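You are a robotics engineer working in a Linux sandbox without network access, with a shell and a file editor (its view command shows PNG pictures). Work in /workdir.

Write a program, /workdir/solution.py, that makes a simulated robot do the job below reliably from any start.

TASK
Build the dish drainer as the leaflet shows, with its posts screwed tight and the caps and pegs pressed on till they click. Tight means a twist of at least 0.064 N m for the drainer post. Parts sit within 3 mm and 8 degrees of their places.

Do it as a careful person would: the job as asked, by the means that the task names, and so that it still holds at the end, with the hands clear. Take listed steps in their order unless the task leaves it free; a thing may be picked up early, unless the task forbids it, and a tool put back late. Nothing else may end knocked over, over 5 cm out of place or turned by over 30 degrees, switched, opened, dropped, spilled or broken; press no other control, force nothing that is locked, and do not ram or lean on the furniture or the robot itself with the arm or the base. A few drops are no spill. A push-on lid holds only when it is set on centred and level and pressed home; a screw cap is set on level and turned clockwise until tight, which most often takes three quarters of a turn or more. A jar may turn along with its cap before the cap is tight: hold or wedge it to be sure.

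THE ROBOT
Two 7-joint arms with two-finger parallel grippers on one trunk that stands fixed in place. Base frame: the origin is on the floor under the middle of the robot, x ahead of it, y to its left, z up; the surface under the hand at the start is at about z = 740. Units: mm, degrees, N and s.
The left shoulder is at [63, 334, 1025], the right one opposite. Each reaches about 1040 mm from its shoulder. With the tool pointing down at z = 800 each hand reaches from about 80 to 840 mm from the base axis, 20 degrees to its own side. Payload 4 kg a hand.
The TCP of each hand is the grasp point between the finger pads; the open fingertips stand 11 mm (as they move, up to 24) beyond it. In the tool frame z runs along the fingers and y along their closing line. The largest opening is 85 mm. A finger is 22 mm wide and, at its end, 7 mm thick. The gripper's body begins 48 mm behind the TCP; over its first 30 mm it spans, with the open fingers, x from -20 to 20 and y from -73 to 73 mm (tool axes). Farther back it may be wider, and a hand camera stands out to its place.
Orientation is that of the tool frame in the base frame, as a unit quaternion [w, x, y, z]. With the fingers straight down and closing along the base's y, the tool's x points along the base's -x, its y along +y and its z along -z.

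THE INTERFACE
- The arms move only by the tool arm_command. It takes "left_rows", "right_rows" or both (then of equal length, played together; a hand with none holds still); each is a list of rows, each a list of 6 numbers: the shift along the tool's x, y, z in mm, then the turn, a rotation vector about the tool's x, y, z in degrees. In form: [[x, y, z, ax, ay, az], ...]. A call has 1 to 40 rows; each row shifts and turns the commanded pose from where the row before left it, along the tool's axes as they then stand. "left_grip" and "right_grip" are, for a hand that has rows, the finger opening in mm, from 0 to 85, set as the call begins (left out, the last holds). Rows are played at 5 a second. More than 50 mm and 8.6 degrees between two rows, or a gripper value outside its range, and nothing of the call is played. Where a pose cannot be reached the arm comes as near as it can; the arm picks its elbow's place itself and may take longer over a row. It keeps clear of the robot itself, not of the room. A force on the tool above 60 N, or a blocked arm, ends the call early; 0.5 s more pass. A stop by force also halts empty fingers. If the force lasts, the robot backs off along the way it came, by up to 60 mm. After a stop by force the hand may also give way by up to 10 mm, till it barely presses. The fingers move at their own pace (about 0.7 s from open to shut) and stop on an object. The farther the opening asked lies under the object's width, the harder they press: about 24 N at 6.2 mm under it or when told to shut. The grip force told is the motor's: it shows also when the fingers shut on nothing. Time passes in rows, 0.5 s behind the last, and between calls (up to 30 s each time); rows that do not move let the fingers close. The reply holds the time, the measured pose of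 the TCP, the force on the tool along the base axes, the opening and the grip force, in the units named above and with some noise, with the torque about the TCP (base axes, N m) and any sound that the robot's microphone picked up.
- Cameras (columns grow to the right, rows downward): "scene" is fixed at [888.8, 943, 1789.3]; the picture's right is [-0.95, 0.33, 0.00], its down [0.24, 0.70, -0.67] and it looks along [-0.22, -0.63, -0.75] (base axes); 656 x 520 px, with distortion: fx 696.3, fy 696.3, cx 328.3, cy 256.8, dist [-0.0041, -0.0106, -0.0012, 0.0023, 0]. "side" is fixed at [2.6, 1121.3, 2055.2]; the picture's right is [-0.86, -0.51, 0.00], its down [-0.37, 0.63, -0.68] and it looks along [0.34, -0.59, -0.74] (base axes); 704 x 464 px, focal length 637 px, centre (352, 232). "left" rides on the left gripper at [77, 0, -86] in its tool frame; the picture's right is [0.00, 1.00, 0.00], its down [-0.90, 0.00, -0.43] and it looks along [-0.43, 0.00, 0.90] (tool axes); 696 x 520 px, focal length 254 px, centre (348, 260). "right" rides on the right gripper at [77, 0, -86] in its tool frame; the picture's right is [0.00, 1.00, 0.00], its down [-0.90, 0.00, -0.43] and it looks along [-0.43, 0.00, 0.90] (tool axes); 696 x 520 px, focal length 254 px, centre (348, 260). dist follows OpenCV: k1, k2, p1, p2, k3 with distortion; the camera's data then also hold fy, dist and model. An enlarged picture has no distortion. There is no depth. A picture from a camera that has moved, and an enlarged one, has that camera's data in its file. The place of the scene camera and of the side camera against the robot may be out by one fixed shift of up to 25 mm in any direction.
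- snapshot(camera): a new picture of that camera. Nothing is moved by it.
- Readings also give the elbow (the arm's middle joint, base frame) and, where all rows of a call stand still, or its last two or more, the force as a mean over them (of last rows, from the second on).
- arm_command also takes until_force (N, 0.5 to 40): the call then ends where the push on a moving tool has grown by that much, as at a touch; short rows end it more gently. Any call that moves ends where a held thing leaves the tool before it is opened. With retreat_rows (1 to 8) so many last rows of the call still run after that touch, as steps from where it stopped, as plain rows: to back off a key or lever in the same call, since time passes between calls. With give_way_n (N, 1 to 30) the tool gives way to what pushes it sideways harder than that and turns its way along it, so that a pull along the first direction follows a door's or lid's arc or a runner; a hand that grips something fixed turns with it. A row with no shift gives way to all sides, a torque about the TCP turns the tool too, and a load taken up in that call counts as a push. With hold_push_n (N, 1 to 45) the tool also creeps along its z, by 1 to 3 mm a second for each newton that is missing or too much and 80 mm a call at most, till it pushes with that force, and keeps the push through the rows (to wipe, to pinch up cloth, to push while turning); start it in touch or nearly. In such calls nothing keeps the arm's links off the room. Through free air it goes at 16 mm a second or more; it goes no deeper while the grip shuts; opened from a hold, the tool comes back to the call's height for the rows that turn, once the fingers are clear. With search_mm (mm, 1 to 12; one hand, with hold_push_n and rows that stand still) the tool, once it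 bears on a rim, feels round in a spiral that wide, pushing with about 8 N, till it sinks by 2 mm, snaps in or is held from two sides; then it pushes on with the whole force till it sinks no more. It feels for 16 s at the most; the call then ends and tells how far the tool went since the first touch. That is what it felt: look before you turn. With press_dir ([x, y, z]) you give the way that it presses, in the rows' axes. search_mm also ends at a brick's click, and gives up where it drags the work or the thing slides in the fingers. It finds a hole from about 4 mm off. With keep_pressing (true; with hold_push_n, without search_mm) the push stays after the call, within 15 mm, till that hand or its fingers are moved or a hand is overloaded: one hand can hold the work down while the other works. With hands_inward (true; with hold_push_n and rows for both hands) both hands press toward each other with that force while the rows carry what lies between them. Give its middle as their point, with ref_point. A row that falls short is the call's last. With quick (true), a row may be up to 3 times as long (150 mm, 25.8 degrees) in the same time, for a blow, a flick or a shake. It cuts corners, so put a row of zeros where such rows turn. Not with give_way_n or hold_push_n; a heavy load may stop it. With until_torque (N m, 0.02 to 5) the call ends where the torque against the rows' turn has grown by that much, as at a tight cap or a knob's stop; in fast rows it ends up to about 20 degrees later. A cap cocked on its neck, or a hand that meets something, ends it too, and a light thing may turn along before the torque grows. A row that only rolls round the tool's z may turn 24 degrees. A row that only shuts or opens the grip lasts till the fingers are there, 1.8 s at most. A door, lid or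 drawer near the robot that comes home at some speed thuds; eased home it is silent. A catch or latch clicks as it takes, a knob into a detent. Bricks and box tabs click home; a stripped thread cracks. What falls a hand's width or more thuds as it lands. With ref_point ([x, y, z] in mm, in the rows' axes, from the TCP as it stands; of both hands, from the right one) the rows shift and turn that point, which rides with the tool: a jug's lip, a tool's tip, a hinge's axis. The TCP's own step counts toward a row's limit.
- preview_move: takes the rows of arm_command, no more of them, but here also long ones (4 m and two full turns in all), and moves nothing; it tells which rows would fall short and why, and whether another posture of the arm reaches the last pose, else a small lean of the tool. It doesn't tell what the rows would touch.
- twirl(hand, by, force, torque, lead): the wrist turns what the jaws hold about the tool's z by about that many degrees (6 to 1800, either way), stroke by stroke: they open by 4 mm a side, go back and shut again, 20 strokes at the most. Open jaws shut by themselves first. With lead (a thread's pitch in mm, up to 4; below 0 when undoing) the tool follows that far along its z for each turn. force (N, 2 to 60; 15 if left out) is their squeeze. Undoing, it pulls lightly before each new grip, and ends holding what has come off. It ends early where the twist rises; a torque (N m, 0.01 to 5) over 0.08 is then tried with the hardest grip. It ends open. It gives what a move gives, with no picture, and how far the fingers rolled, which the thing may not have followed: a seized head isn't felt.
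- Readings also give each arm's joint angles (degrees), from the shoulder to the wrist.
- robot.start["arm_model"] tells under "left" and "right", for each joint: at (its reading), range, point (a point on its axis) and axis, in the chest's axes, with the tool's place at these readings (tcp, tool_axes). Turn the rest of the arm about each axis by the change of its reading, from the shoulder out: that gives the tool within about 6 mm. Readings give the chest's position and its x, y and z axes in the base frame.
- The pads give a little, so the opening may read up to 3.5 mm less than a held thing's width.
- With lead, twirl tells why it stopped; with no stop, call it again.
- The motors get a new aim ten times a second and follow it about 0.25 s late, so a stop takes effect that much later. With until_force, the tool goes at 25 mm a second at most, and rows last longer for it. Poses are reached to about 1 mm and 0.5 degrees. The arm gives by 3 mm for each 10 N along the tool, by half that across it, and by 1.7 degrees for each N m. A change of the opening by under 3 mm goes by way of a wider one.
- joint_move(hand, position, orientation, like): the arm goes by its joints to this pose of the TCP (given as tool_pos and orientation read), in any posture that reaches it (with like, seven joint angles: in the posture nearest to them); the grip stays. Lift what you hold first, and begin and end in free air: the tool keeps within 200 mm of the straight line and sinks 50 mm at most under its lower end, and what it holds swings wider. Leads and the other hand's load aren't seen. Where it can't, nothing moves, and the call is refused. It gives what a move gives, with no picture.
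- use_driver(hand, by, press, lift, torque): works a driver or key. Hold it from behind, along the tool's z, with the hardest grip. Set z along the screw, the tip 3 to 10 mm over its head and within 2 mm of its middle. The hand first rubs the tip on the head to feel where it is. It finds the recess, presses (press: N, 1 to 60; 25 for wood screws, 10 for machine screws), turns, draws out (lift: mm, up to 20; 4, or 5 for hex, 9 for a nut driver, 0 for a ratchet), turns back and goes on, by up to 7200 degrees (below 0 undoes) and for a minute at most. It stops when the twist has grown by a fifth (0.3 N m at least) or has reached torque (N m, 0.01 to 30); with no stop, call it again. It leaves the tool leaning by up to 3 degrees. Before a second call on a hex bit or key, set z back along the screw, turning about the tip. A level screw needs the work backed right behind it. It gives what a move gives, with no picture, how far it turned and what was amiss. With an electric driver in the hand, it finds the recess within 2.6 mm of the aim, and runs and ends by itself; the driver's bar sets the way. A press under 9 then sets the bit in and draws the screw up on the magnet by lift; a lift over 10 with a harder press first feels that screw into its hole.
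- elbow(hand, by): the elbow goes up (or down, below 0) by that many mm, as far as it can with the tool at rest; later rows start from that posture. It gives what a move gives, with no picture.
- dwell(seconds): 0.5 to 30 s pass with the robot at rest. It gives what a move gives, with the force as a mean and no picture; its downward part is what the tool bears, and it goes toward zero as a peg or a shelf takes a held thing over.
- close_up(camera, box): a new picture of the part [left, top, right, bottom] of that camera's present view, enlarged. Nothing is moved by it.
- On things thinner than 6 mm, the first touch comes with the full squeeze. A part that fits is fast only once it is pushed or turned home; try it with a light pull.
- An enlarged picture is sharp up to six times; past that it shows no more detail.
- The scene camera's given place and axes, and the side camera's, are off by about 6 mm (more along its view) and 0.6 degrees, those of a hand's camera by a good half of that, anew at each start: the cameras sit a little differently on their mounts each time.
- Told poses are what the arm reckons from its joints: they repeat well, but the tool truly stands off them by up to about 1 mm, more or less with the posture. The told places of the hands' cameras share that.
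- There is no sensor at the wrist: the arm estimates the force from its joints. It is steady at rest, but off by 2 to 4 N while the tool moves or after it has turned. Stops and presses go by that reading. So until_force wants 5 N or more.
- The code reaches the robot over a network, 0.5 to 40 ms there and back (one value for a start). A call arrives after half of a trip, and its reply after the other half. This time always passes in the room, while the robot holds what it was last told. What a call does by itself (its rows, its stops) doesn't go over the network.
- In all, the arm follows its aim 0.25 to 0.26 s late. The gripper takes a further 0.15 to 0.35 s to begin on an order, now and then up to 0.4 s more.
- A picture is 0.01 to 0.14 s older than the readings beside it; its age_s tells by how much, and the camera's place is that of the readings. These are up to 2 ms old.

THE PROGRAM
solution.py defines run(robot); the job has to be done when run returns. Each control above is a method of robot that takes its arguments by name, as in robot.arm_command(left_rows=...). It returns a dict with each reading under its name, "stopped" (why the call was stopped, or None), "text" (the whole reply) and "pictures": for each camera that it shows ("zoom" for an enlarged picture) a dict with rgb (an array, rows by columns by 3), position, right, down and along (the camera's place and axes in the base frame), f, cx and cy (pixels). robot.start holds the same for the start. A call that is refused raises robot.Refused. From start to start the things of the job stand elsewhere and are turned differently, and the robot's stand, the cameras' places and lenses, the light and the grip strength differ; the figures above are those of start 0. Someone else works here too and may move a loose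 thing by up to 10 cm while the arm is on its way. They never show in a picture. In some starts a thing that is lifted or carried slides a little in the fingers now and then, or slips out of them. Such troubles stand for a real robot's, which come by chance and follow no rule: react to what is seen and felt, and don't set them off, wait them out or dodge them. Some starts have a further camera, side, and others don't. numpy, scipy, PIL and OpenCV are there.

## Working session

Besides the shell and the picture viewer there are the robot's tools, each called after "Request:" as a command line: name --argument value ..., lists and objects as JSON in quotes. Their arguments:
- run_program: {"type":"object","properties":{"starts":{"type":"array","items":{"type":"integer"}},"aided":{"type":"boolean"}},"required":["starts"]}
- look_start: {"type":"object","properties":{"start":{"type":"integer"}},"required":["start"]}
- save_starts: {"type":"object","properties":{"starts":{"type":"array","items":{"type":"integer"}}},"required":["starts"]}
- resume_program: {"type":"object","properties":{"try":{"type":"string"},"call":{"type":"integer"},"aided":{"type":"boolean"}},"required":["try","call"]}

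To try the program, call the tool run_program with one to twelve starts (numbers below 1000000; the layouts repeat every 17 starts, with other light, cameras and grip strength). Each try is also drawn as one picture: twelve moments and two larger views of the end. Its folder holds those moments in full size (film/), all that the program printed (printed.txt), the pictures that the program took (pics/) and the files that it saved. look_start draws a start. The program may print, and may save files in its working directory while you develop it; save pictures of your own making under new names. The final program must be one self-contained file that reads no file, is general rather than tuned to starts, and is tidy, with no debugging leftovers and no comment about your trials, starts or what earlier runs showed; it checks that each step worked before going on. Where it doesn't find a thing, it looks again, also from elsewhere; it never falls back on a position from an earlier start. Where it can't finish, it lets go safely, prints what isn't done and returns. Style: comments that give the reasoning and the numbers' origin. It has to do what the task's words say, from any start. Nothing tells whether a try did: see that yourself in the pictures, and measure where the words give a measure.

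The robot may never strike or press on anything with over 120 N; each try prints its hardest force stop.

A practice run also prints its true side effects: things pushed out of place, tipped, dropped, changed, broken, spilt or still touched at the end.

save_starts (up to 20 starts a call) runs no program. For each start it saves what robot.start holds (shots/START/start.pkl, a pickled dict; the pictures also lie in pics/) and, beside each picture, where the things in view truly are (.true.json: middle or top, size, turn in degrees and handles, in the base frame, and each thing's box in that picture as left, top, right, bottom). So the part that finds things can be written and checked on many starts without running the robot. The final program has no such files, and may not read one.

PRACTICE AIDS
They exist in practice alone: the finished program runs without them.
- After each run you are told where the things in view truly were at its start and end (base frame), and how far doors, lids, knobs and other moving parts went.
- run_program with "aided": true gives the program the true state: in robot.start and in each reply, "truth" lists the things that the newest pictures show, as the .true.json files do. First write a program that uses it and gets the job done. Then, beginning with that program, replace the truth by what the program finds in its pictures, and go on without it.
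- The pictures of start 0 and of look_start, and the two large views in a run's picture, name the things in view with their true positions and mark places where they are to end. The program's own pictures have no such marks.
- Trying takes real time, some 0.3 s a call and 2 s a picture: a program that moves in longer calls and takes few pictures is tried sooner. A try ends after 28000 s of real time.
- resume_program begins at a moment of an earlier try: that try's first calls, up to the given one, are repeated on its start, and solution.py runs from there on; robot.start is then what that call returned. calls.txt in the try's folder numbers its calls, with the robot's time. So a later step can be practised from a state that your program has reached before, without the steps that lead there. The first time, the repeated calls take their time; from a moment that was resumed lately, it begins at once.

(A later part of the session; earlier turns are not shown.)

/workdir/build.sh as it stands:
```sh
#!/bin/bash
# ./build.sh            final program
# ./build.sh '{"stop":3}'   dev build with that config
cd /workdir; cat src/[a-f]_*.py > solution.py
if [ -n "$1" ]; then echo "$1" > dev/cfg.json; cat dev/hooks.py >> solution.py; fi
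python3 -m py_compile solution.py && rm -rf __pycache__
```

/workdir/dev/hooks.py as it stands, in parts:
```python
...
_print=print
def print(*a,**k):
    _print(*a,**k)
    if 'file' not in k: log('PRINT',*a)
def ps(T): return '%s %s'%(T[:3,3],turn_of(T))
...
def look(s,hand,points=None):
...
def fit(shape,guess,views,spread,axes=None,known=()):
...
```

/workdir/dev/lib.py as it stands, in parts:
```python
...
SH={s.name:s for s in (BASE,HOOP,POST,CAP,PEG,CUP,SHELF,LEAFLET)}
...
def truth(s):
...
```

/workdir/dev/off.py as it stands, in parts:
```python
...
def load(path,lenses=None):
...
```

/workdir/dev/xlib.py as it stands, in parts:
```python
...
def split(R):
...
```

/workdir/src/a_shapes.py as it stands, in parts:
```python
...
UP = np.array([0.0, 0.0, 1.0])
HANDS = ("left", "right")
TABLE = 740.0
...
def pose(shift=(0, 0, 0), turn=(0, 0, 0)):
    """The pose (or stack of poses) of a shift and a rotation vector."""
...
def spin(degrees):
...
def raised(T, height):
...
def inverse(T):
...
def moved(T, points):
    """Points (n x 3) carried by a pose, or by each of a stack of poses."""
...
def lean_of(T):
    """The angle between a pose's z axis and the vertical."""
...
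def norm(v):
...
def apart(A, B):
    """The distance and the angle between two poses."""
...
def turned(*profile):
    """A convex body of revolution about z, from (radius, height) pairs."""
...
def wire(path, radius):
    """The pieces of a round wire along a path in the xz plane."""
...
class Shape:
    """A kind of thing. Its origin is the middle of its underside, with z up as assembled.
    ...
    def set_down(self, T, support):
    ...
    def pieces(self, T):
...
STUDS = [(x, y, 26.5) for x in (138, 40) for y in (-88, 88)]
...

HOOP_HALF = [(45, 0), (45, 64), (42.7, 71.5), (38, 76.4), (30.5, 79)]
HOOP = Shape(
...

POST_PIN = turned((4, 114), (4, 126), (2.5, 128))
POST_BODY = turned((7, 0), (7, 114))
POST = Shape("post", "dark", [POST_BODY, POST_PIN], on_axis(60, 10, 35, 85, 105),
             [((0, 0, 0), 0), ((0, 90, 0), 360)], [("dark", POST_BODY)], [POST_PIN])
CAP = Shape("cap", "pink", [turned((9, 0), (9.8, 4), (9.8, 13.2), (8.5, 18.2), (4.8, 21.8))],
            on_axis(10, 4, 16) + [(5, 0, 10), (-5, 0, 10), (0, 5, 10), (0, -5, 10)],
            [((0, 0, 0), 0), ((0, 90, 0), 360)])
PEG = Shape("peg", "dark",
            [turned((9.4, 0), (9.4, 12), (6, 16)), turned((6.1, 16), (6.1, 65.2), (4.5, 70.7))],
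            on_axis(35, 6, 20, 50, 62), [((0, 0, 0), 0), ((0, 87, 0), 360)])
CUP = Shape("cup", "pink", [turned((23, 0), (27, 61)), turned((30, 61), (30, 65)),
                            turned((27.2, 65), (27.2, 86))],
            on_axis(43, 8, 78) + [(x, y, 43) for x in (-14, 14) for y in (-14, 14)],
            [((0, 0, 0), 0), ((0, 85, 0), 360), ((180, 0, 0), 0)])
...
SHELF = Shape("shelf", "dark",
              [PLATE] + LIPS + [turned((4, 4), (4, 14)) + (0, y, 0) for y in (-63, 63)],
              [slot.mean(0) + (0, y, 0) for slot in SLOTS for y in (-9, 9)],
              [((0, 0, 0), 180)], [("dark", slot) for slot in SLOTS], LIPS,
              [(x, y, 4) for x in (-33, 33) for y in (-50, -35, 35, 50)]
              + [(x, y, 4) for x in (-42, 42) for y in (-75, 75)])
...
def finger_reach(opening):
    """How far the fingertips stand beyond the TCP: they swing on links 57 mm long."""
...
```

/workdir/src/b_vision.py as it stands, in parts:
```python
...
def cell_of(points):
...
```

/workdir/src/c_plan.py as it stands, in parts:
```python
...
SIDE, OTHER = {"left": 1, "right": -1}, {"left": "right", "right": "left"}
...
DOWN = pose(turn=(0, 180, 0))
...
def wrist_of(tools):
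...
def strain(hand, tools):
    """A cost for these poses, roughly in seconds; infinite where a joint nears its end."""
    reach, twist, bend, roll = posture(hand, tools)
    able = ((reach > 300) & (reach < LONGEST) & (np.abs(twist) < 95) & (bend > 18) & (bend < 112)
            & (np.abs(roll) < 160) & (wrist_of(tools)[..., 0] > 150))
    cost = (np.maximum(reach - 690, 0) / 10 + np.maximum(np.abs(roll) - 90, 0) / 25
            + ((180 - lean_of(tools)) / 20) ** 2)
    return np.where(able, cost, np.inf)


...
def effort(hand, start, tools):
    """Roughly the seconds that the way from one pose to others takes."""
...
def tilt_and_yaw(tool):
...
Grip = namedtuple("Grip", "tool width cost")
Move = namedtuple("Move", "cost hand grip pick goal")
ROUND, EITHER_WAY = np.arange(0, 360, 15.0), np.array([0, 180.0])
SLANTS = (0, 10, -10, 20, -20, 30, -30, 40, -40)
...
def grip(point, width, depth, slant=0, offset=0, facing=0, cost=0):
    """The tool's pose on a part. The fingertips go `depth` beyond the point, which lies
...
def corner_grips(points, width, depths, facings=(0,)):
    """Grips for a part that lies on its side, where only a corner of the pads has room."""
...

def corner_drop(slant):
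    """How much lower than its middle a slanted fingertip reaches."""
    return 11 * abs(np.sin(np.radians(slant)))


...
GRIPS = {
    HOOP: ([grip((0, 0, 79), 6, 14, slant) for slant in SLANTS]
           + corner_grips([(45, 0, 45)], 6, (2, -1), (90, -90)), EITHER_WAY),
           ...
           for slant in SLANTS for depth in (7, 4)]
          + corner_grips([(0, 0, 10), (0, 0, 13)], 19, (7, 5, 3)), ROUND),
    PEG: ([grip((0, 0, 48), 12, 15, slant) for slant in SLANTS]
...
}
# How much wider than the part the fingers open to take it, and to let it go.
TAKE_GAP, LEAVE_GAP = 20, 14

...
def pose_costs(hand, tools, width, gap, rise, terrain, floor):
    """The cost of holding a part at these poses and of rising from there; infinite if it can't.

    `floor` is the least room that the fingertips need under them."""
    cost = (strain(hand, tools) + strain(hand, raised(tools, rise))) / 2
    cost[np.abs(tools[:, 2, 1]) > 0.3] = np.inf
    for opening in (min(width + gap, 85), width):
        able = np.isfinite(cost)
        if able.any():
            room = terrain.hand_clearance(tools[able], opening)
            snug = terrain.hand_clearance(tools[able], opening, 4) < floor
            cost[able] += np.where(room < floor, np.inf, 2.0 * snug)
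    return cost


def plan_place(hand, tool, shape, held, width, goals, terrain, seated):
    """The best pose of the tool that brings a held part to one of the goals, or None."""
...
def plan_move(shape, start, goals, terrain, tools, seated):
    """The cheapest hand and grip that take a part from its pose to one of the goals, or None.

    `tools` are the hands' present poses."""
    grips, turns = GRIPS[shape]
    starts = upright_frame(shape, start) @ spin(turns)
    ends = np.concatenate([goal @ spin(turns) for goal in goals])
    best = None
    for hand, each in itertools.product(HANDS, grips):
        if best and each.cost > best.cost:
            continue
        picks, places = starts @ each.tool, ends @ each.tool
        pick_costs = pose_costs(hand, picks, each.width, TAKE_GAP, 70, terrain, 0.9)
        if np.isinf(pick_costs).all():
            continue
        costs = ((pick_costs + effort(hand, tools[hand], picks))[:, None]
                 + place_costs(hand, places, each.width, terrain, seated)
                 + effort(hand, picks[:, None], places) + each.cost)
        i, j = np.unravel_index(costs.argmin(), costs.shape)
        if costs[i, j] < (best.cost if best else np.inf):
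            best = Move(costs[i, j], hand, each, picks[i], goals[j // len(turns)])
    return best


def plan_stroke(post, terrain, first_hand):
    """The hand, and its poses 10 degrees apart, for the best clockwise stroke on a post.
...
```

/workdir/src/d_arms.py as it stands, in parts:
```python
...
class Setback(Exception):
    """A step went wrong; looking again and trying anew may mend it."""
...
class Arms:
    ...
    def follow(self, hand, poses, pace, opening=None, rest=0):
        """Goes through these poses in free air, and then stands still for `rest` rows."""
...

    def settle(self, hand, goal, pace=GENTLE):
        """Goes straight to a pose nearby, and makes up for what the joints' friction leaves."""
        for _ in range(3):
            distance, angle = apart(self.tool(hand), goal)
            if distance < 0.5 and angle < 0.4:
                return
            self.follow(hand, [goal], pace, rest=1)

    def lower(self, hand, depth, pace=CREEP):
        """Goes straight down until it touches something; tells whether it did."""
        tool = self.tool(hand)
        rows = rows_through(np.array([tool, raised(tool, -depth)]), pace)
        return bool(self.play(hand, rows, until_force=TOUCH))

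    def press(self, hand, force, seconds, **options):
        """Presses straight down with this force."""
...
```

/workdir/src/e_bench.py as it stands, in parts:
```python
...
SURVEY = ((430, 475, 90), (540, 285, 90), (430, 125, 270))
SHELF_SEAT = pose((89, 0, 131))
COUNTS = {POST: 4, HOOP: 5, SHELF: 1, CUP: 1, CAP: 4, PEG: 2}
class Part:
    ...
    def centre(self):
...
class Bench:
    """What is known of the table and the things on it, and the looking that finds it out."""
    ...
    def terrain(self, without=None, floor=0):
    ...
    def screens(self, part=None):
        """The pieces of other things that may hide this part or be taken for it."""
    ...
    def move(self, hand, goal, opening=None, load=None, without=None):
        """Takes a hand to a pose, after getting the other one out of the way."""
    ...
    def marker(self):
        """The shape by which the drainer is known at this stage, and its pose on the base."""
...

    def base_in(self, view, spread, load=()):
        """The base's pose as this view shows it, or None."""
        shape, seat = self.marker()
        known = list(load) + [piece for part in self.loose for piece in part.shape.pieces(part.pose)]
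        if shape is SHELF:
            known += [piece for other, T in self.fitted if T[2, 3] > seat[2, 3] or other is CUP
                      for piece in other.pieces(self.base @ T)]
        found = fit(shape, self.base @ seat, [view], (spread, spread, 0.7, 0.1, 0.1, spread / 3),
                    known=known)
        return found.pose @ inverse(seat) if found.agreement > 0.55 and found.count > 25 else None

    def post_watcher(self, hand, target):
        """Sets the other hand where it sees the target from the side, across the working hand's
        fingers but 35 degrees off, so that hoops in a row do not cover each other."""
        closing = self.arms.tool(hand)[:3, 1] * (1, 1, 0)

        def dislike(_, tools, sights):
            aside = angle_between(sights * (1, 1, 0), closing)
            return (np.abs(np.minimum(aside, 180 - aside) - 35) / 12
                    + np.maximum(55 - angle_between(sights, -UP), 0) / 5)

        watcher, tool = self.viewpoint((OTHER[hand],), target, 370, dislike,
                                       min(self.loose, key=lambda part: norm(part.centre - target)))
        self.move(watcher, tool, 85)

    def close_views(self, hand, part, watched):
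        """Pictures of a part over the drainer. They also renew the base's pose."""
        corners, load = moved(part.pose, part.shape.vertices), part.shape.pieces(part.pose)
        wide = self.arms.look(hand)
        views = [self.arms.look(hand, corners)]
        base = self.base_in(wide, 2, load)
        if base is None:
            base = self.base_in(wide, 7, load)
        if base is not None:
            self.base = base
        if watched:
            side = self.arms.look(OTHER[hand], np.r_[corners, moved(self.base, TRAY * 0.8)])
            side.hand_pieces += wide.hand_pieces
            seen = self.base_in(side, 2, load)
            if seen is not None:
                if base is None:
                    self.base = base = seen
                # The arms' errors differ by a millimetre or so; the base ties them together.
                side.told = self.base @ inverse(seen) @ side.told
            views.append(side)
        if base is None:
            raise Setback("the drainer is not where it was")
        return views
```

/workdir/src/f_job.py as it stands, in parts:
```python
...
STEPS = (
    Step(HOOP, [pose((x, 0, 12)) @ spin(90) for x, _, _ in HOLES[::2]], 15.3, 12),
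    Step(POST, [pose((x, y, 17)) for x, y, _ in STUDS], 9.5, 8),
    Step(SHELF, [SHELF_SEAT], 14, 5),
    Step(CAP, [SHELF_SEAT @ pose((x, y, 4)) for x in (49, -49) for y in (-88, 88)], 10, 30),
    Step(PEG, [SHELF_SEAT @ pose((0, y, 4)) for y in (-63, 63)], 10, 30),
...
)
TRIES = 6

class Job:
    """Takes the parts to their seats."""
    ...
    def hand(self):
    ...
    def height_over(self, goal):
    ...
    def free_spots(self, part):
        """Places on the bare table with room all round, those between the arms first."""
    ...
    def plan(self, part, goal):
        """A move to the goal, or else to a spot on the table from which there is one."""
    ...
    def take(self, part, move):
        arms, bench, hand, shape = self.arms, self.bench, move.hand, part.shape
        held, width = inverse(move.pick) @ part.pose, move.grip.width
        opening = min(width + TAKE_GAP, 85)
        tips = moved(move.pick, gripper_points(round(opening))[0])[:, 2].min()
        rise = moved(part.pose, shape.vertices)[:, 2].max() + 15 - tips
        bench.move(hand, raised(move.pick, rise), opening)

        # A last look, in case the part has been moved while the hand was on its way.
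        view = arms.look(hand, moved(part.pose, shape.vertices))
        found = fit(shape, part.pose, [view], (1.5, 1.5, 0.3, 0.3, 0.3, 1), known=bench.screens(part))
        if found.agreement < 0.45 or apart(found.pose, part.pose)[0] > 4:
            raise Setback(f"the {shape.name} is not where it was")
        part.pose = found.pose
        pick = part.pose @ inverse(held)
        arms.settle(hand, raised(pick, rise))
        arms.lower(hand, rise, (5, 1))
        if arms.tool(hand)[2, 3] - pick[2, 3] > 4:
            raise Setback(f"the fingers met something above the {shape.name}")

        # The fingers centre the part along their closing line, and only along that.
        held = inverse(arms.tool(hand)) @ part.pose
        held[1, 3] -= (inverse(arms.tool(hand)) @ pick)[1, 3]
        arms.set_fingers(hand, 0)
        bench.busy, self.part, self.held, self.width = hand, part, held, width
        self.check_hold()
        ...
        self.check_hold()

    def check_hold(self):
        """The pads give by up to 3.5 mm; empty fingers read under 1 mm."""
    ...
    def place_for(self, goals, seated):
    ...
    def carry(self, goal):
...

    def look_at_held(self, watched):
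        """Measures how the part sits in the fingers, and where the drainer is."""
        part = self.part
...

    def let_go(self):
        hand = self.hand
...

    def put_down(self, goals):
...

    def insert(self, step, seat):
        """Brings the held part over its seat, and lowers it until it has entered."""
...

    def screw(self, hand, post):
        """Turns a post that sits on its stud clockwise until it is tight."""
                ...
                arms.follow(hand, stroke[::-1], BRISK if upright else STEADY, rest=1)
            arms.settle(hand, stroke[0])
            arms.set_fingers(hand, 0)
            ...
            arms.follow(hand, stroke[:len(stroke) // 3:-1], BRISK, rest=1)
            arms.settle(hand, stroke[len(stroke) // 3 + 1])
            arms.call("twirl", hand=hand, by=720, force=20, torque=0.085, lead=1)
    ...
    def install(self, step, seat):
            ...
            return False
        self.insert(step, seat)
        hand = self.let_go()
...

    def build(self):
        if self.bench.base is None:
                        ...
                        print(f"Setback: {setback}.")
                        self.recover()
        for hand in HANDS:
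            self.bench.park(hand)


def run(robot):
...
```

View /workdir/tmp/a.png

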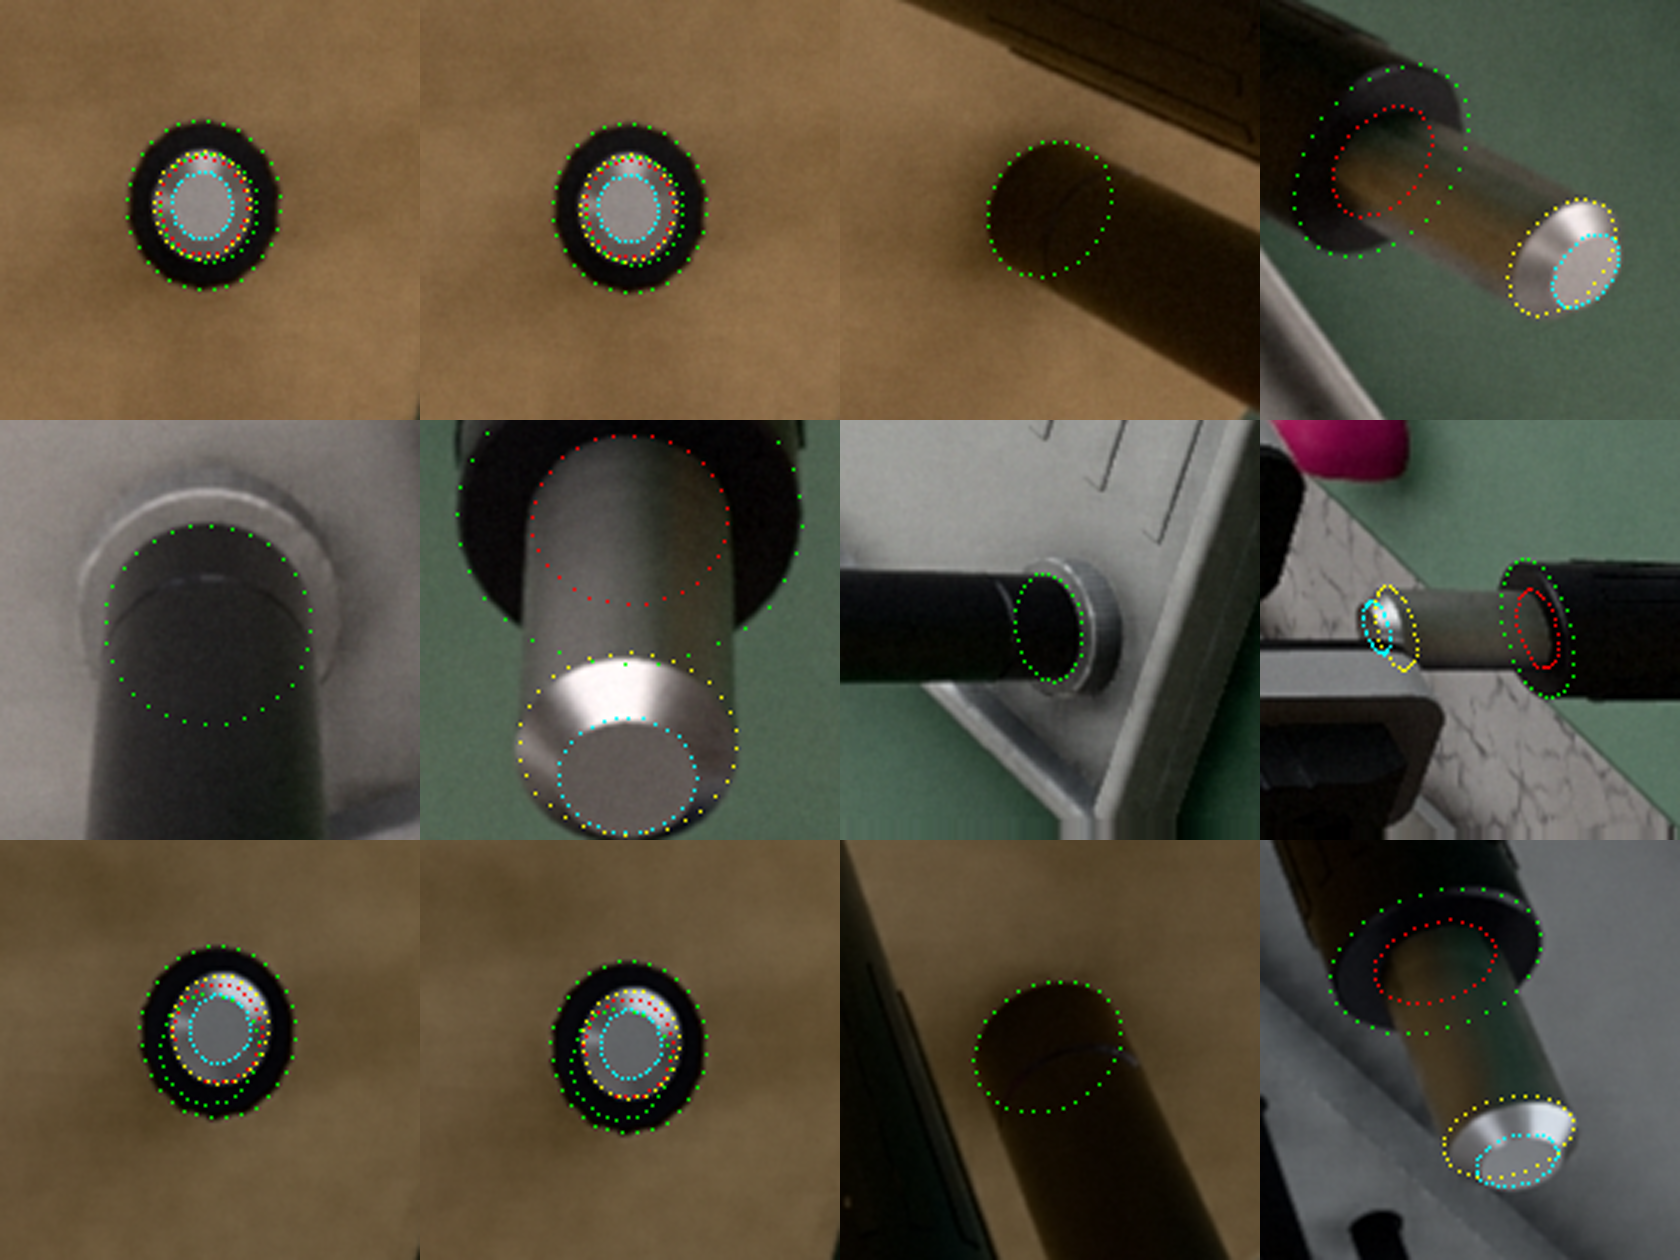

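```bash
cd /workdir; python3 - <<'E'
p='/workdir/src/a_shapes.py';s=open(p).read()
s=s.replace("turned((4, 114), (4, 126), (2.5, 128))","turned((4, 110), (4, 126), (2.5, 128))").replace("turned((7, 0), (7, 114))","turned((7, 0), (7, 110))")
a=s.index("HOOP_HALF =");b=s.index("POST_PIN =")
s=s[:a]+'''HOOP_HALF = [(45, 0), (45, 15), (45, 64), (42.7, 71.2), (38, 76), (30.5, 78.5)]
HOOP_WIRE = wire(HOOP_HALF + [(-x, z) for x, z in HOOP_HALF[::-1]], 2.85)
# The lowest 15 mm of the legs are mostly hidden in a rail, so they are no marks.
HOOP = Shape(
    "hoop", "dark", HOOP_WIRE,
    [(x, 0, 78.5) for x in (0, -15, 15, -30, 30)]
    + [(x, 0, z) for x in (-45, 45) for z in (25, 43, 61)],
    [((0, 0, 0), 180), ((90, 0, 0), 360)], [("dark", piece) for piece in HOOP_WIRE[1:-1]])

'''+s[b:]
open(p,'w').write(s)
p='/workdir/src/e_bench.py';s=open(p).read()
s=s.replace("pose((89, 0, 131))","pose((89, 0, 127.5))")
open(p,'w').write(s)
p='/workdir/src/f_job.py';s=open(p).read()
s=s.replace("pose((x, y, 17)) for x, y, _ in STUDS], 9.5","pose((x, y, 17.5)) for x, y, _ in STUDS], 9").replace("[SHELF_SEAT], 14","[SHELF_SEAT], 18").replace("(-88, 88)], 10, 30","(-88, 88)], 14, 30")
open(p,'w').write(s)
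E
cat > dev/t14.py <<'E'
exec(open('/workdir/dev/lib.py').read())
def tl(T):
    t,y=tilt_and_yaw(T);return 'y%.0f t%.0f'%(y,norm(t))
class A:
    def tool(s,h): return pose((350,450*SIDE[h],1020))@spin(180)@DOWN
for s in map(int,sys.argv[1:]):
    S=pickle.load(open(f'tmp/bench{s}.pkl','rb'));b=Bench(None);b.table,b.ground,b.base,b.leaflet=S['table'],S['ground'],S['base'],S['leaflet']
    b.loose=[Part(SH[n],T) for n,T in S['loose'] if n in('peg','shelf','cup')]
    for t in truth(s):
        c=np.array(t['centre'])
        for sh in (HOOP,POST,CAP):
            if sh.name in t['name']:
                R=spin(t['yaw']+(90 if sh is HOOP else 0))@pose(turn=(0,t['tilt'] if t['tilt']>45 else 0,0))
                T=pose(c)@R@pose(-sh.middle);T=sh.set_down(T,t['foot_top_z'][0]);b.loose.append(Part(sh,T))
    j=Job.__new__(Job);j.arms=A();j.bench=b;print('== start',s)
    for step in STEPS:
        out=[]
        for seat in step.seats:
            goal=b.base@seat;part=min([p for p in b.loose if p.shape is step.shape],key=lambda e:norm(e.centre-goal[:3,3]));t=time.time()
            try:
                m=j.plan(part,goal);o='%s %.1f %s'%(m.hand[0],m.cost,tl(m.pick))+(' LYING' if lean_of(part.pose)>45 else '')
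                if m.goal is not goal: o+=' RELAY%s l%.0f'%(m.goal[:2,3].round(),lean_of(m.goal))
                else: o+=' >'+tl(plan_place(m.hand,m.pick,part.shape,inverse(m.pick)@part.pose,m.grip.width,[goal],b.terrain(part),True))
            except Setback as e: o='FAIL %s l%.0f'%(part.centre.round(),lean_of(part.pose))
            if step.shape is POST:
                part.pose=goal;h,st=plan_stroke(goal,b.terrain(part),m.hand);o+=' S:%s %d %s'%(h[0],len(st),tl(st[0]))
            if time.time()-t>3: o+=' %.0fs'%(time.time()-t)
            out.append(o);b.loose.remove(part);b.fitted.append((step.shape,seat))
        print(' ',step.shape.name,' | '.join(out))
E
time python3 dev/t14.py 0 4 7 10 14 16
```

```text
== start 0
  hoop l 3.6 y180 t0 >y79 t0 | l 5.5 y180 t0 >y79 t0 | l 5.5 y180 t0 >y79 t0 | l 5.5 y180 t0 >y79 t0 | l 5.5 y180 t0 >y79 t0
  post l 7.5 y-165 t20 >y154 t20 S:r 23 y-51 t0 | l 5.1 y-165 t20 >y-176 t20 S:l 13 y-141 t30 | l 4.2 y135 t10 >y94 t10 S:r 23 y-51 t0 | l 3.2 y165 t10 >y139 t10 S:l 23 y-91 t0
  shelf r 5.0 y-175 t7 >y-101 t10
  cap r 8.9 y-132 t20 >y-131 t20 | l 11.6 y39 t30 >y-71 t30 | l 4.4 y162 t10 >y109 t10 | l 3.6 y127 t0 >y79 t0
  peg r 3.2 y-161 t10 >y-112 t10 | r 6.0 y-172 t21 >y-123 t20
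  cup r 3.3 y-136 t10 >y-120 t10
== start 4
  hoop l 3.3 y180 t0 >y108 t0 | l 5.2 y180 t0 >y108 t0 | l 5.0 y180 t0 >y108 t0 | l 4.9 y180 t0 >y108 t0 | l 4.7 y180 t0 >y108 t0
  post l 2.2 y135 t0 >y108 t0 S:l 23 y-112 t0 | l 1.8 y150 t0 >y138 t0 S:l 23 y-102 t0 | l 2.6 y135 t0 >y93 t0 S:l 23 y-122 t0 | l 2.1 y150 t0 >y108 t0 S:l 23 y-112 t0
  shelf r 3.6 y167 t0 >y-72 t0
  cap l 7.9 y-178 t10 >y-132 t10 | l 2.7 y122 t10 >y123 t10 | FAIL [244. 107. 746.] l90 14s | l 2.7 y149 t10 >y108 t10
  peg r 2.4 y-161 t0 >y-127 t0 | r 4.8 y-169 t21 >y-136 t20
  cup r 2.5 y-172 t0 >y-124 t0
== start 7
  hoop l 2.9 y180 t0 >y92 t0 | l 4.7 y180 t0 >y92 t0 | l 4.5 y180 t0 >y92 t0 | l 4.4 y180 t0 >y92 t0 | l 4.3 y180 t0 >y92 t0
  post l 2.4 y150 t10 >y107 t10 S:r 23 y2 t0 | l 2.7 y135 t0 >y77 t0 S:l 23 y-128 t0 | l 2.1 y150 t0 >y122 t0 S:l 23 y-98 t0 | l 2.6 y180 t0 >y122 t0 S:l 23 y-118 t0
  shelf r 4.5 y180 t10 >y-88 t0
  cap l 2.7 y88 t0 >y62 t0 | l 3.0 y-155 t0 >y107 t0 | FAIL [568. 530. 746.] l90 9s | l 3.3 y175 t0 >y107 t0
  peg r 3.1 y-109 t11 >y-92 t10 | r 2.2 y-154 t0 >y-108 t0
  cup r 2.4 y-176 t0 >y-101 t0
== start 10
  hoop l 2.6 y180 t0 >y-176 t0 | l 4.8 y180 t0 >y-176 t0 | l 4.9 y180 t0 >y-176 t0 | l 5.7 y180 t10 >y-176 t10 | l 5.9 y180 t10 >y-176 t10
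  post r 5.7 y-120 t20 >y-161 t20 S:r 23 y-66 t0 | r 7.0 y-135 t20 >y-176 t20 S:r 23 y-66 t0 | l 3.6 y135 t10 >y94 t10 S:l 23 y-116 t0 | l 7.8 y165 t20 >y139 t20 S:r 23 y-56 t0
  shelf r 4.9 y-114 t5 >y-176 t0
  cap r 3.1 y-128 t0 >y-176 t0 | r 8.3 y-147 t20 >y-161 t20 | l 4.1 y159 t10 >y79 t10 | l 10.3 y158 t30 >y124 t30
  peg r 1.9 y-142 t0 >y-153 t0 | r 3.1 y-169 t10 >y-150 t10
  cup r 1.7 y-172 t0 >y-152 t0
== start 14
  hoop l 2.5 y180 t0 >y178 t0 | l 4.6 y180 t0 >y178 t0 | l 4.8 y180 t0 >y178 t0 | l 4.9 y180 t0 >y178 t0 | l 5.1 y180 t0 >y178 t0
  post l 3.5 y135 t10 >y103 t10 S:l 23 y-132 t0 | r 4.4 y-120 t10 >y-152 t10 S:r 23 y-62 t0 | l 2.8 y135 t0 >y88 t0 S:l 23 y-122 t0 | l 3.3 y165 t10 >y133 t10 S:r 23 y-52 t0
  shelf r 3.6 y111 t5 >y178 t0
  cap r 8.1 y-69 t0 >y-77 t0 | l 11.3 y179 t1 LYING RELAY[309.  -2.] l90 | l 3.3 y146 t0 >y73 t0 | l 4.4 y174 t10 >y118 t10
  peg l 4.2 y46 t0 >y59 t0 | r 2.8 y-158 t0 >y-175 t0
  cup r 2.6 y151 t1 >y-150 t0
== start 16
  hoop l 2.1 y180 t0 >y180 t0 | l 2.3 y180 t0 >y180 t0 | l 4.5 y180 t0 >y180 t0 | l 2.7 y180 t0 >y180 t0 | l 4.9 y180 t0 >y180 t0
  post l 2.9 y135 t0 >y90 t0 S:l 23 y-120 t0 | l 5.5 y135 t20 >y90 t20 S:r 23 y-50 t0 | l 2.9 y135 t0 >y90 t0 S:l 23 y-120 t0 | l 3.1 y165 t10 >y120 t10 S:l 23 y-100 t0
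  shelf r 2.3 y172 t0 >y180 t0
  cap l 2.7 y112 t0 >y120 t0 | r 4.9 y-167 t0 >y-150 t0 | FAIL [461. 155. 750.] l89 13s | r 10.5 y-90 t15 LYING RELAY[349.  -9.] l90
  peg r 3.3 y-37 t10 >y-67 t10 | r 2.2 y-147 t0 >y-132 t0
  cup r 3.8 y-176 t11 >y-146 t10
real	1m4.176s
user	1m1.237s
sys	0m0.331s
```

```bash
cd /workdir; python3 - <<'E'
p='/workdir/src/c_plan.py';s=open(p).read()
s=s.replace('''def corner_drop(slant):''','''def end_grips(length, depths):
    """Grips from end to end, to get a lying part out of a gap."""
    across = pose((0, 0, length / 2), (0, 90, 0)) @ spin(90)
    return [Grip(across @ grip((0, 0, 0), length, depth).tool, length, 12 - depth / 2)
            for depth in depths]


def corner_drop(slant):''')
s=s.replace("+ corner_grips([(0, 0, 10), (0, 0, 13)], 19, (7, 5, 3)), ROUND),","+ corner_grips([(0, 0, 10), (0, 0, 13)], 19, (7, 5, 3)) + end_grips(21.5, (7, 4)), ROUND),")
s=s.replace('''# How much wider than the part the fingers open to take it, and to let it go.
TAKE_GAP, LEAVE_GAP = 20, 14''','''# How much wider than the part the fingers open to take it (where room is short, less), and to
# let it go.
TAKE_GAPS, LEAVE_GAP = (20, 8), 14''')
s=s.replace('"cost hand grip pick goal"','"cost hand grip gap pick goal"')
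s=s.replace('''    for hand, each in itertools.product(HANDS, grips):
        if best and each.cost > best.cost:
            continue
        picks, places = starts @ each.tool, ends @ each.tool
        pick_costs = pose_costs(hand, picks, each.width, TAKE_GAP, 70, terrain, 0.9)
''','''    for gap, hand, each in itertools.product(TAKE_GAPS, HANDS, grips):
        extra = each.cost + (TAKE_GAPS[0] - gap) / 4
        if best and extra > best.cost:
            continue
        picks, places = starts @ each.tool, ends @ each.tool
        pick_costs = pose_costs(hand, picks, each.width, gap, 70, terrain, 0.9)
''')
s=s.replace("+ effort(hand, picks[:, None], places) + each.cost)","+ effort(hand, picks[:, None], places) + extra)")
s=s.replace("Move(costs[i, j], hand, each, picks[i]","Move(costs[i, j], hand, each, gap, picks[i]")
s=s.replace('''    cost = (strain(hand, tools) + strain(hand, raised(tools, rise))) / 2
    cost[np.abs(tools[:, 2, 1]) > 0.3] = np.inf
''','''    cost = np.full(len(tools), np.inf)
    level = np.abs(tools[:, 2, 1]) < 0.3
    if level.any():
        cost[level] = (strain(hand, tools[level]) + strain(hand, raised(tools[level], rise))) / 2
''')
open(p,'w').write(s)
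p='/workdir/src/f_job.py';s=open(p).read()
s=s.replace("min(width + TAKE_GAP, 85)","min(width + move.gap, 85)")
open(p,'w').write(s)
p='/workdir/dev/t14.py';s=open(p).read()
s=s.replace("T=sh.set_down(T,t['foot_top_z'][0]);","T=sh.set_down(T,740 if moved(T,sh.vertices)[:,2].min()<744 else 748);")
open(p,'w').write(s)
E
cat > dev/t15.py <<'E'
exec(open('/workdir/dev/t14.py').read().split("for s in map")[0])
for s in (4,7,14,16):
  for t in truth(s):
    if 'cap' in t['name'] and t['tilt']>45:
        S=pickle.load(open(f'tmp/bench{s}.pkl','rb'));b=Bench(None);b.table,b.ground,b.base,b.leaflet=S['table'],S['ground'],S['base'],S['leaflet']
        b.loose=[Part(SH[n],T) for n,T in S['loose'] if n in('peg','cup')];b.fitted=[(st.shape,x) for st in STEPS[:3] for x in st.seats]
        j=Job.__new__(Job);j.arms=A();j.bench=b;print(s,t['centre'],t['yaw'],t['size']);out=[]
        for yaw in range(0,360,45):
            T=pose(t['centre'])@spin(yaw)@pose(turn=(0,90,0))@pose(-CAP.middle);T=CAP.set_down(T,740 if t['centre'][2]<754 else 748);part=Part(CAP,T);goal=b.base@STEPS[3].seats[2];t0=time.time()
            try:
                m=j.plan(part,goal);o='%s %.1f g%d w%d %s'%(m.hand[0],m.cost,m.gap,m.grip.width,tl(m.pick))
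                if m.goal is not goal: o+=' RELAY l%.0f'%(lean_of(m.goal))
                else: o+=' >'+tl(plan_place(m.hand,m.pick,part.shape,inverse(m.pick)@part.pose,m.grip.width,[goal],b.terrain(part),True))
            except Setback as e: o='FAIL'
            out.append('%d: %s %.0fs'%(yaw,o,time.time()-t0))
        print('   ',' | '.join(out))
E
time python3 dev/t15.py
```

```text
4 [244.0, 107.0, 749.0] -37.0 [18.0, 18.0, 22.0]
    0: r 29.0 g20 w19 y-0 t45 >y153 t45 1s | 45: r 25.1 g20 w19 y-135 t35 >y-57 t55 1s | 90: r 26.1 g20 w19 y-90 t35 >y-57 t55 1s | 135: r 22.3 g20 w21 y45 t0 RELAY l90 2s | 180: r 30.9 g20 w19 y180 t0 >y93 t90 1s | 225: r 28.8 g20 w19 y-135 t0 >y93 t90 1s | 270: r 29.2 g20 w19 y-90 t0 >y93 t90 1s | 315: r 20.2 g20 w21 y-135 t0 RELAY l90 2s
7 [568.0, 530.0, 749.0] -20.0 [18.0, 18.0, 22.0]
    0: l 36.2 g20 w19 y-0 t15 >y-118 t90 1s | 45: l 34.2 g20 w19 y45 t0 >y-103 t90 1s | 90: l 18.1 g20 w19 y90 t50 >y107 t40 1s | 135: l 18.5 g20 w19 y135 t50 >y107 t40 1s | 180: l 30.6 g20 w19 y180 t15 >y-88 t90 0s | 225: l 30.2 g20 w19 y-135 t15 >y-88 t90 1s | 270: l 18.8 g20 w19 y-90 t50 >y-103 t40 1s | 315: l 30.7 g8 w19 y135 t35 >y62 t55 1s
14 [639.0, 181.0, 749.0] 179.0 [18.0, 18.0, 22.0]
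    0: l 8.4 g20 w19 y180 t0 RELAY l90 2s | 45: l 26.5 g20 w19 y-135 t35 >y-137 t55 1s | 90: l 30.2 g8 w19 y-90 t35 >y-152 t55 1s | 135: l 30.2 g8 w19 y-45 t35 >y-152 t55 1s | 180: r 18.2 g20 w19 y180 t50 >y88 t40 1s | 225: l 31.2 g8 w19 y45 t35 >y-152 t55 1s | 270: l 14.9 g8 w19 y90 t0 RELAY l90 3s | 315: r 46.3 g8 w19 y-45 t15 >y-62 t90 1s
16 [461.0, 155.0, 749.0] -3.0 [18.0, 18.0, 22.0]
    0: r 15.6 g20 w21 y-90 t0 RELAY l90 3s | 45: FAIL 22s | 90: r 43.4 g20 w19 y-90 t0 >y134 t90 1s | 135: FAIL 25s | 180: l 20.0 g20 w21 y90 t0 RELAY l90 3s | 225: FAIL 23s | 270: r 38.2 g20 w19 y-90 t0 >y-46 t90 1s | 315: FAIL 26s
16 [335.0, 225.0, 749.0] 90.0 [18.0, 18.0, 22.0]
    0: l 23.0 g20 w19 y180 t35 >y-120 t55 1s | 45: r 37.7 g20 w19 y45 t15 >y-31 t90 1s | 90: r 37.9 g20 w19 y-90 t15 >y134 t90 1s | 135: r 29.6 g20 w19 y-45 t35 >y-75 t55 1s | 180: r 27.2 g20 w19 y180 t20 >y-30 t70 1s | 225: r 27.7 g20 w19 y-135 t20 >y-30 t70 1s | 270: r 31.8 g20 w19 y-90 t15 >y-31 t90 1s | 315: r 32.7 g20 w19 y-45 t15 >y-31 t90 1s
real	2m13.543s
user	2m11.049s
sys	0m0.318s
```

```bash
cd /workdir; python3 - <<'E'
p='/workdir/src/c_plan.py';s=open(p).read()
a=s.index("def end_grips");b=s.index("def corner_drop")
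s=s[:a]+'''def gap_grips(length, depths):
    """Grips from end to end, or aslant of that, which get a short lying part out of a gap."""
    lying = pose((0, 0, length / 2), (0, 90, 0))
    return [Grip(lying @ spin(90 + skew) @ grip((0, 0, 0), length, depth).tool, length,
                 12 - depth / 2 + abs(skew) / 5)
            for depth in depths for skew in (0, 22, -22, 45, -45, 68, -68)]


'''+s[b:]
s=s.replace("end_grips(21.5","gap_grips(21.5")
s=s.replace("& (np.abs(roll) < 160) & (wrist_of(tools)[..., 0] > 150))","& (np.abs(roll) < 160) & (wrist_of(tools)[..., 0] > 150) & (lean_of(tools) > 123))")
s=s.replace('''    """A cost for these poses, roughly in seconds; infinite where a joint nears its end."""''','''    """A cost for these poses, roughly in seconds. It is infinite where a joint nears its end,
    and where the hand lies so flat that the forearm comes down to the things on the table."""''')
s=s.replace("grip((0, 0, 79), 6, 14, slant)","grip((0, 0, 78.5), 6, 14, slant)")
open(p,'w').write(s)

p='/workdir/src/d_arms.py';s=open(p).read()
a=s.index("    def settle");b=s.index("    def lower")
s=s[:a]+'''    def settle(self, hand, goal, within=0.7):
        """Goes straight to a pose nearby, and makes up for what the joints' friction leaves."""
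        for _ in range(3):
            distance, angle = apart(self.tool(hand), goal)
            if distance < within and angle < within:
                return
            self.follow(hand, [goal], GENTLE, rest=1)

'''+s[b:]
open(p,'w').write(s)

p='/workdir/src/f_job.py';s=open(p).read()
s=s.replace("arms.settle(hand, raised(pick, rise))","arms.settle(hand, raised(pick, rise), 1)")
a=s.index("    def look_at_held");b=s.index("    def let_go")
s=s[:a]+'''    def look_at_held(self):
        """Measures how the part sits in the fingers, and where the drainer is."""
        part = self.part
        self.check_hold()
        views, known = self.bench.close_views(self.hand, part), self.bench.screens(part)
        found = fit(part.shape, part.pose, views, (2, 0.5, 1.5, 1.5, 2.5, 1), self.tool, known)
        if found.agreement < 0.75:
            # It has slid: down, or round the line between the pads.
            pads = self.tool @ pose((0, 0, finger_reach(self.width) - 12))
            guesses = [raised(pads @ pose(turn=(0, swing, 0)) @ inverse(pads) @ part.pose, -drop)
                       for swing in (0, 12, -12, 30, -30) for drop in (0, 8)]
            found = max([found] + [fit(part.shape, guess, views, (4, 0.8, 4, 3, 6, 2), self.tool, known)
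                                   for guess in guesses], key=lambda each: each.agreement)
        if found.agreement < 0.45:
            raise Setback(f"the {part.shape.name} is not seen in the fingers")
        part.pose, self.held = found.pose, inverse(self.tool) @ found.pose

'''+s[b:]
a=s.index("    def insert");b=s.index("    def screw")
s=s[:a]+'''    def miss(self, seat, T):
        """How far a part at this pose is from its seat: sideways, upward, and in its lean."""
        offset = inverse(self.bench.base @ seat) @ T
        return norm(offset[:2, 3]), offset[2, 3], lean_of(offset)

    def insert(self, step, seat):
        """Brings the held part over its seat, lowers it until it has entered, and presses."""
        bench, arms = self.bench, self.arms
        self.carry(raised(self.place_for([bench.base @ seat], True), step.entry + 25))
        bench.post_watcher(self.hand, step.shape.centre(raised(bench.base @ seat, step.entry)))
        for _ in range(5):
            self.look_at_held()
            aside, _, lean = self.miss(seat, self.part.pose)
            goal = bench.base @ seat
            self.carry(raised(self.place_for([goal], True), step.entry + 6))
            if aside > 5 or lean > 3:
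                continue
            arms.lower(self.hand, self.height_over(goal) + 1)
            searched = self.height_over(goal) > step.entry - 3.5
            if searched:
                arms.press(self.hand, 8, 2, search_mm=4)
            if self.height_over(goal) < step.entry - 3.5:
                arms.press(self.hand, step.force, 2)
                if searched:
                    self.look_at_held()
                self.check_hold()
                aside, above, lean = self.miss(seat, self.part.pose)
                print("IN", step.shape.name, np.round((aside, above, lean), 1), searched, arms.clicks)
                if aside < 4 and above < step.entry - 3.5 and lean < 6:
                    return
            arms.follow(self.hand, [raised(self.tool, step.entry + 8 - self.height_over(goal))],
                        GENTLE, rest=2)
        raise Setback(f"the {step.shape.name} does not enter its seat")

    def press_home(self, hand, part, seat):
        """Presses a part that sits on its pin with the shut fingertips."""
        bench, arms = self.bench, self.arms
        top, terrain = part.shape.vertices[:, 2].max(), bench.terrain(part)
        for slant, side in itertools.product(SLANTS, (hand, OTHER[hand])):
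            touch = inverse(grip((0, 0, top), 0, 0, slant).tool)
            place = plan_place(side, arms.tool(side), part.shape, touch, 0, [bench.base @ seat],
                               terrain, True)
            if place is not None:
                bench.move(side, raised(place, 22), 0)
                arms.settle(side, raised(place, 18))
                arms.lower(side, 20)
                arms.press(side, 42, 2)
                print("PRESSED", (arms.tool(side) @ touch)[2, 3] - (bench.base @ seat)[2, 3], arms.clicks)
                arms.follow(side, [raised(place, 45)], GENTLE, 40, rest=2)
                return side
        raise Setback(f"no hand can press on the {part.shape.name}")

'''+s[b:]
s=s.replace("arms.settle(hand, stroke[0])","arms.settle(hand, stroke[0], 1.2)").replace("arms.settle(hand, stroke[len(stroke) // 3 + 1])","arms.settle(hand, stroke[len(stroke) // 3 + 1], 1)")
a=s.index("        self.insert(step, seat)");b=s.index("    def build")
s=s[:a]+'''        clicks = arms.clicks
        self.insert(step, seat)
        hand = self.let_go()
        if shape is POST:
            part.pose = pose((*part.pose[:2, 3], TABLE + seat[2, 3]))
            hand = self.screw(hand, part)
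        arms.follow(hand, [raised(arms.tool(hand), 45)], GENTLE, rest=1)
        if shape in (CAP, PEG) and arms.clicks == clicks:
            hand = self.press_home(hand, part, seat)
        part.pose = bench.base @ seat
        views = bench.close_views(hand, part)
        found = fit(shape, bench.base @ seat, views, (2, 2, 3, 2, 2, 2), known=bench.screens(part))
        print("SEATED", shape.name, found.agreement.round(2), np.round(self.miss(seat, found.pose), 1))
        bench.loose.remove(part)
        bench.fitted.append((shape, seat))
        return True

    def recover(self):
        """Ends a failed try with empty hands."""
        if self.hand is None:
            return
        try:
            self.check_hold()
            self.put_down([rest for rests in self.free_spots(self.part) for rest in rests])
        except Setback as setback:
            print(f"Setback: {setback}.")
            if self.hand is not None:
                part = self.part
                self.let_go()
                part.pose = part.shape.set_down(part.pose, self.bench.ground[cell_of(part.centre)])

'''+s[b:]
s=s.replace('''                        self.recover()
''','''                        self.recover()
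                else:
                    print("GAVE UP", step.shape.name)
                    return
''')
s=s.replace("TRIES = 6","TRIES = 4")
open(p,'w').write(s)

p='/workdir/src/e_bench.py';s=open(p).read()
a=s.index("    def close_views")
s=s[:a]+'''    def close_views(self, hand, part):
        """Pictures of a part over the drainer, from both hands. They renew the base's pose."""
        corners, load = moved(part.pose, part.shape.vertices), part.shape.pieces(part.pose)
        wide, near = self.arms.look(hand), self.arms.look(hand, corners)
        shape, seat = self.marker()
        side = self.arms.look(OTHER[hand], np.r_[corners, moved(self.base @ seat, shape.vertices * 0.9)])
        side.hand_pieces += wide.hand_pieces
        own, other = self.base_in(wide, load), self.base_in(side, load)
        if own is None and other is None:
            raise Setback("the drainer is not where it was")
        self.base = other if own is None else own
        if other is not None:
            # The arms' errors differ by a millimetre or so; the base ties them together.
            side.told = self.base @ inverse(other) @ side.told
        return [near, side]
'''
a=s.index("    def base_in");b=s.index("    def post_watcher")
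s=s[:a]+'''    def base_in(self, view, load):
        """The base's pose as this view shows it, or None."""
        shape, seat = self.marker()
        known = load + [piece for part in self.loose for piece in part.shape.pieces(part.pose)]
        if shape is SHELF:
            known += [piece for other, T in self.fitted if other in (CAP, PEG, CUP)
                      for piece in other.pieces(self.base @ T)]
        for spread in (2, 7):
            found = fit(shape, self.base @ seat, [view], (spread, spread, 0.7, 0.1, 0.1, spread / 3),
                        known=known)
            if found.agreement > 0.6 and found.count > 25:
                return found.pose @ inverse(seat)
        return None

'''+s[b:]
open(p,'w').write(s)
p='/workdir/dev/hooks.py';s=open(p).read()
s=s.replace('''    _print(*a,**k)
    if 'file' not in k''','''    if a[0] not in('IN','SEATED','PRESSED'): _print(*a,**k)
    if 'file' not in k''')
open(p,'w').write(s)
E
./build.sh '{}'; sed -i 's/range(0,360,45)/range(0,360,45) if s==16 else (0,)/' dev/t15.py; python3 dev/t15.py
```

```text
4 [244.0, 107.0, 749.0] -37.0 [18.0, 18.0, 22.0]
    0: r 29.0 g20 w19 y-0 t45 >y153 t45 1s
7 [568.0, 530.0, 749.0] -20.0 [18.0, 18.0, 22.0]
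    0: l 11.7 g20 w19 y180 t15 RELAY l90 3s
14 [639.0, 181.0, 749.0] 179.0 [18.0, 18.0, 22.0]
    0: l 8.4 g20 w19 y180 t0 RELAY l90 2s
16 [461.0, 155.0, 749.0] -3.0 [18.0, 18.0, 22.0]
    0: r 16.9 g20 w21 y-90 t0 RELAY l90 4s | 45: r 24.8 g20 w21 y-90 t0 RELAY l90 4s | 90: l 11.2 g20 w19 y90 t0 RELAY l90 4s | 135: l 25.9 g20 w21 y90 t0 RELAY l90 4s | 180: r 23.6 g20 w21 y90 t0 RELAY l90 4s | 225: l 29.8 g20 w21 y90 t0 RELAY l90 4s | 270: l 14.3 g20 w19 y90 t0 RELAY l90 4s | 315: r 28.4 g20 w21 y-90 t0 RELAY l90 4s
16 [335.0, 225.0, 749.0] 90.0 [18.0, 18.0, 22.0]
    0: l 23.0 g20 w19 y180 t35 >y-120 t55 1s | 45: r 11.6 g20 w19 y-135 t15 RELAY l90 4s | 90: r 10.5 g20 w19 y-90 t15 RELAY l90 4s | 135: r 29.6 g20 w19 y-45 t35 >y-75 t55 1s | 180: r 11.5 g20 w19 y-0 t0 RELAY l90 4s | 225: r 16.3 g20 w19 y45 t15 RELAY l90 4s | 270: r 15.7 g20 w21 y180 t0 RELAY l90 4s | 315: r 15.2 g20 w19 y135 t15 RELAY l90 4s
```

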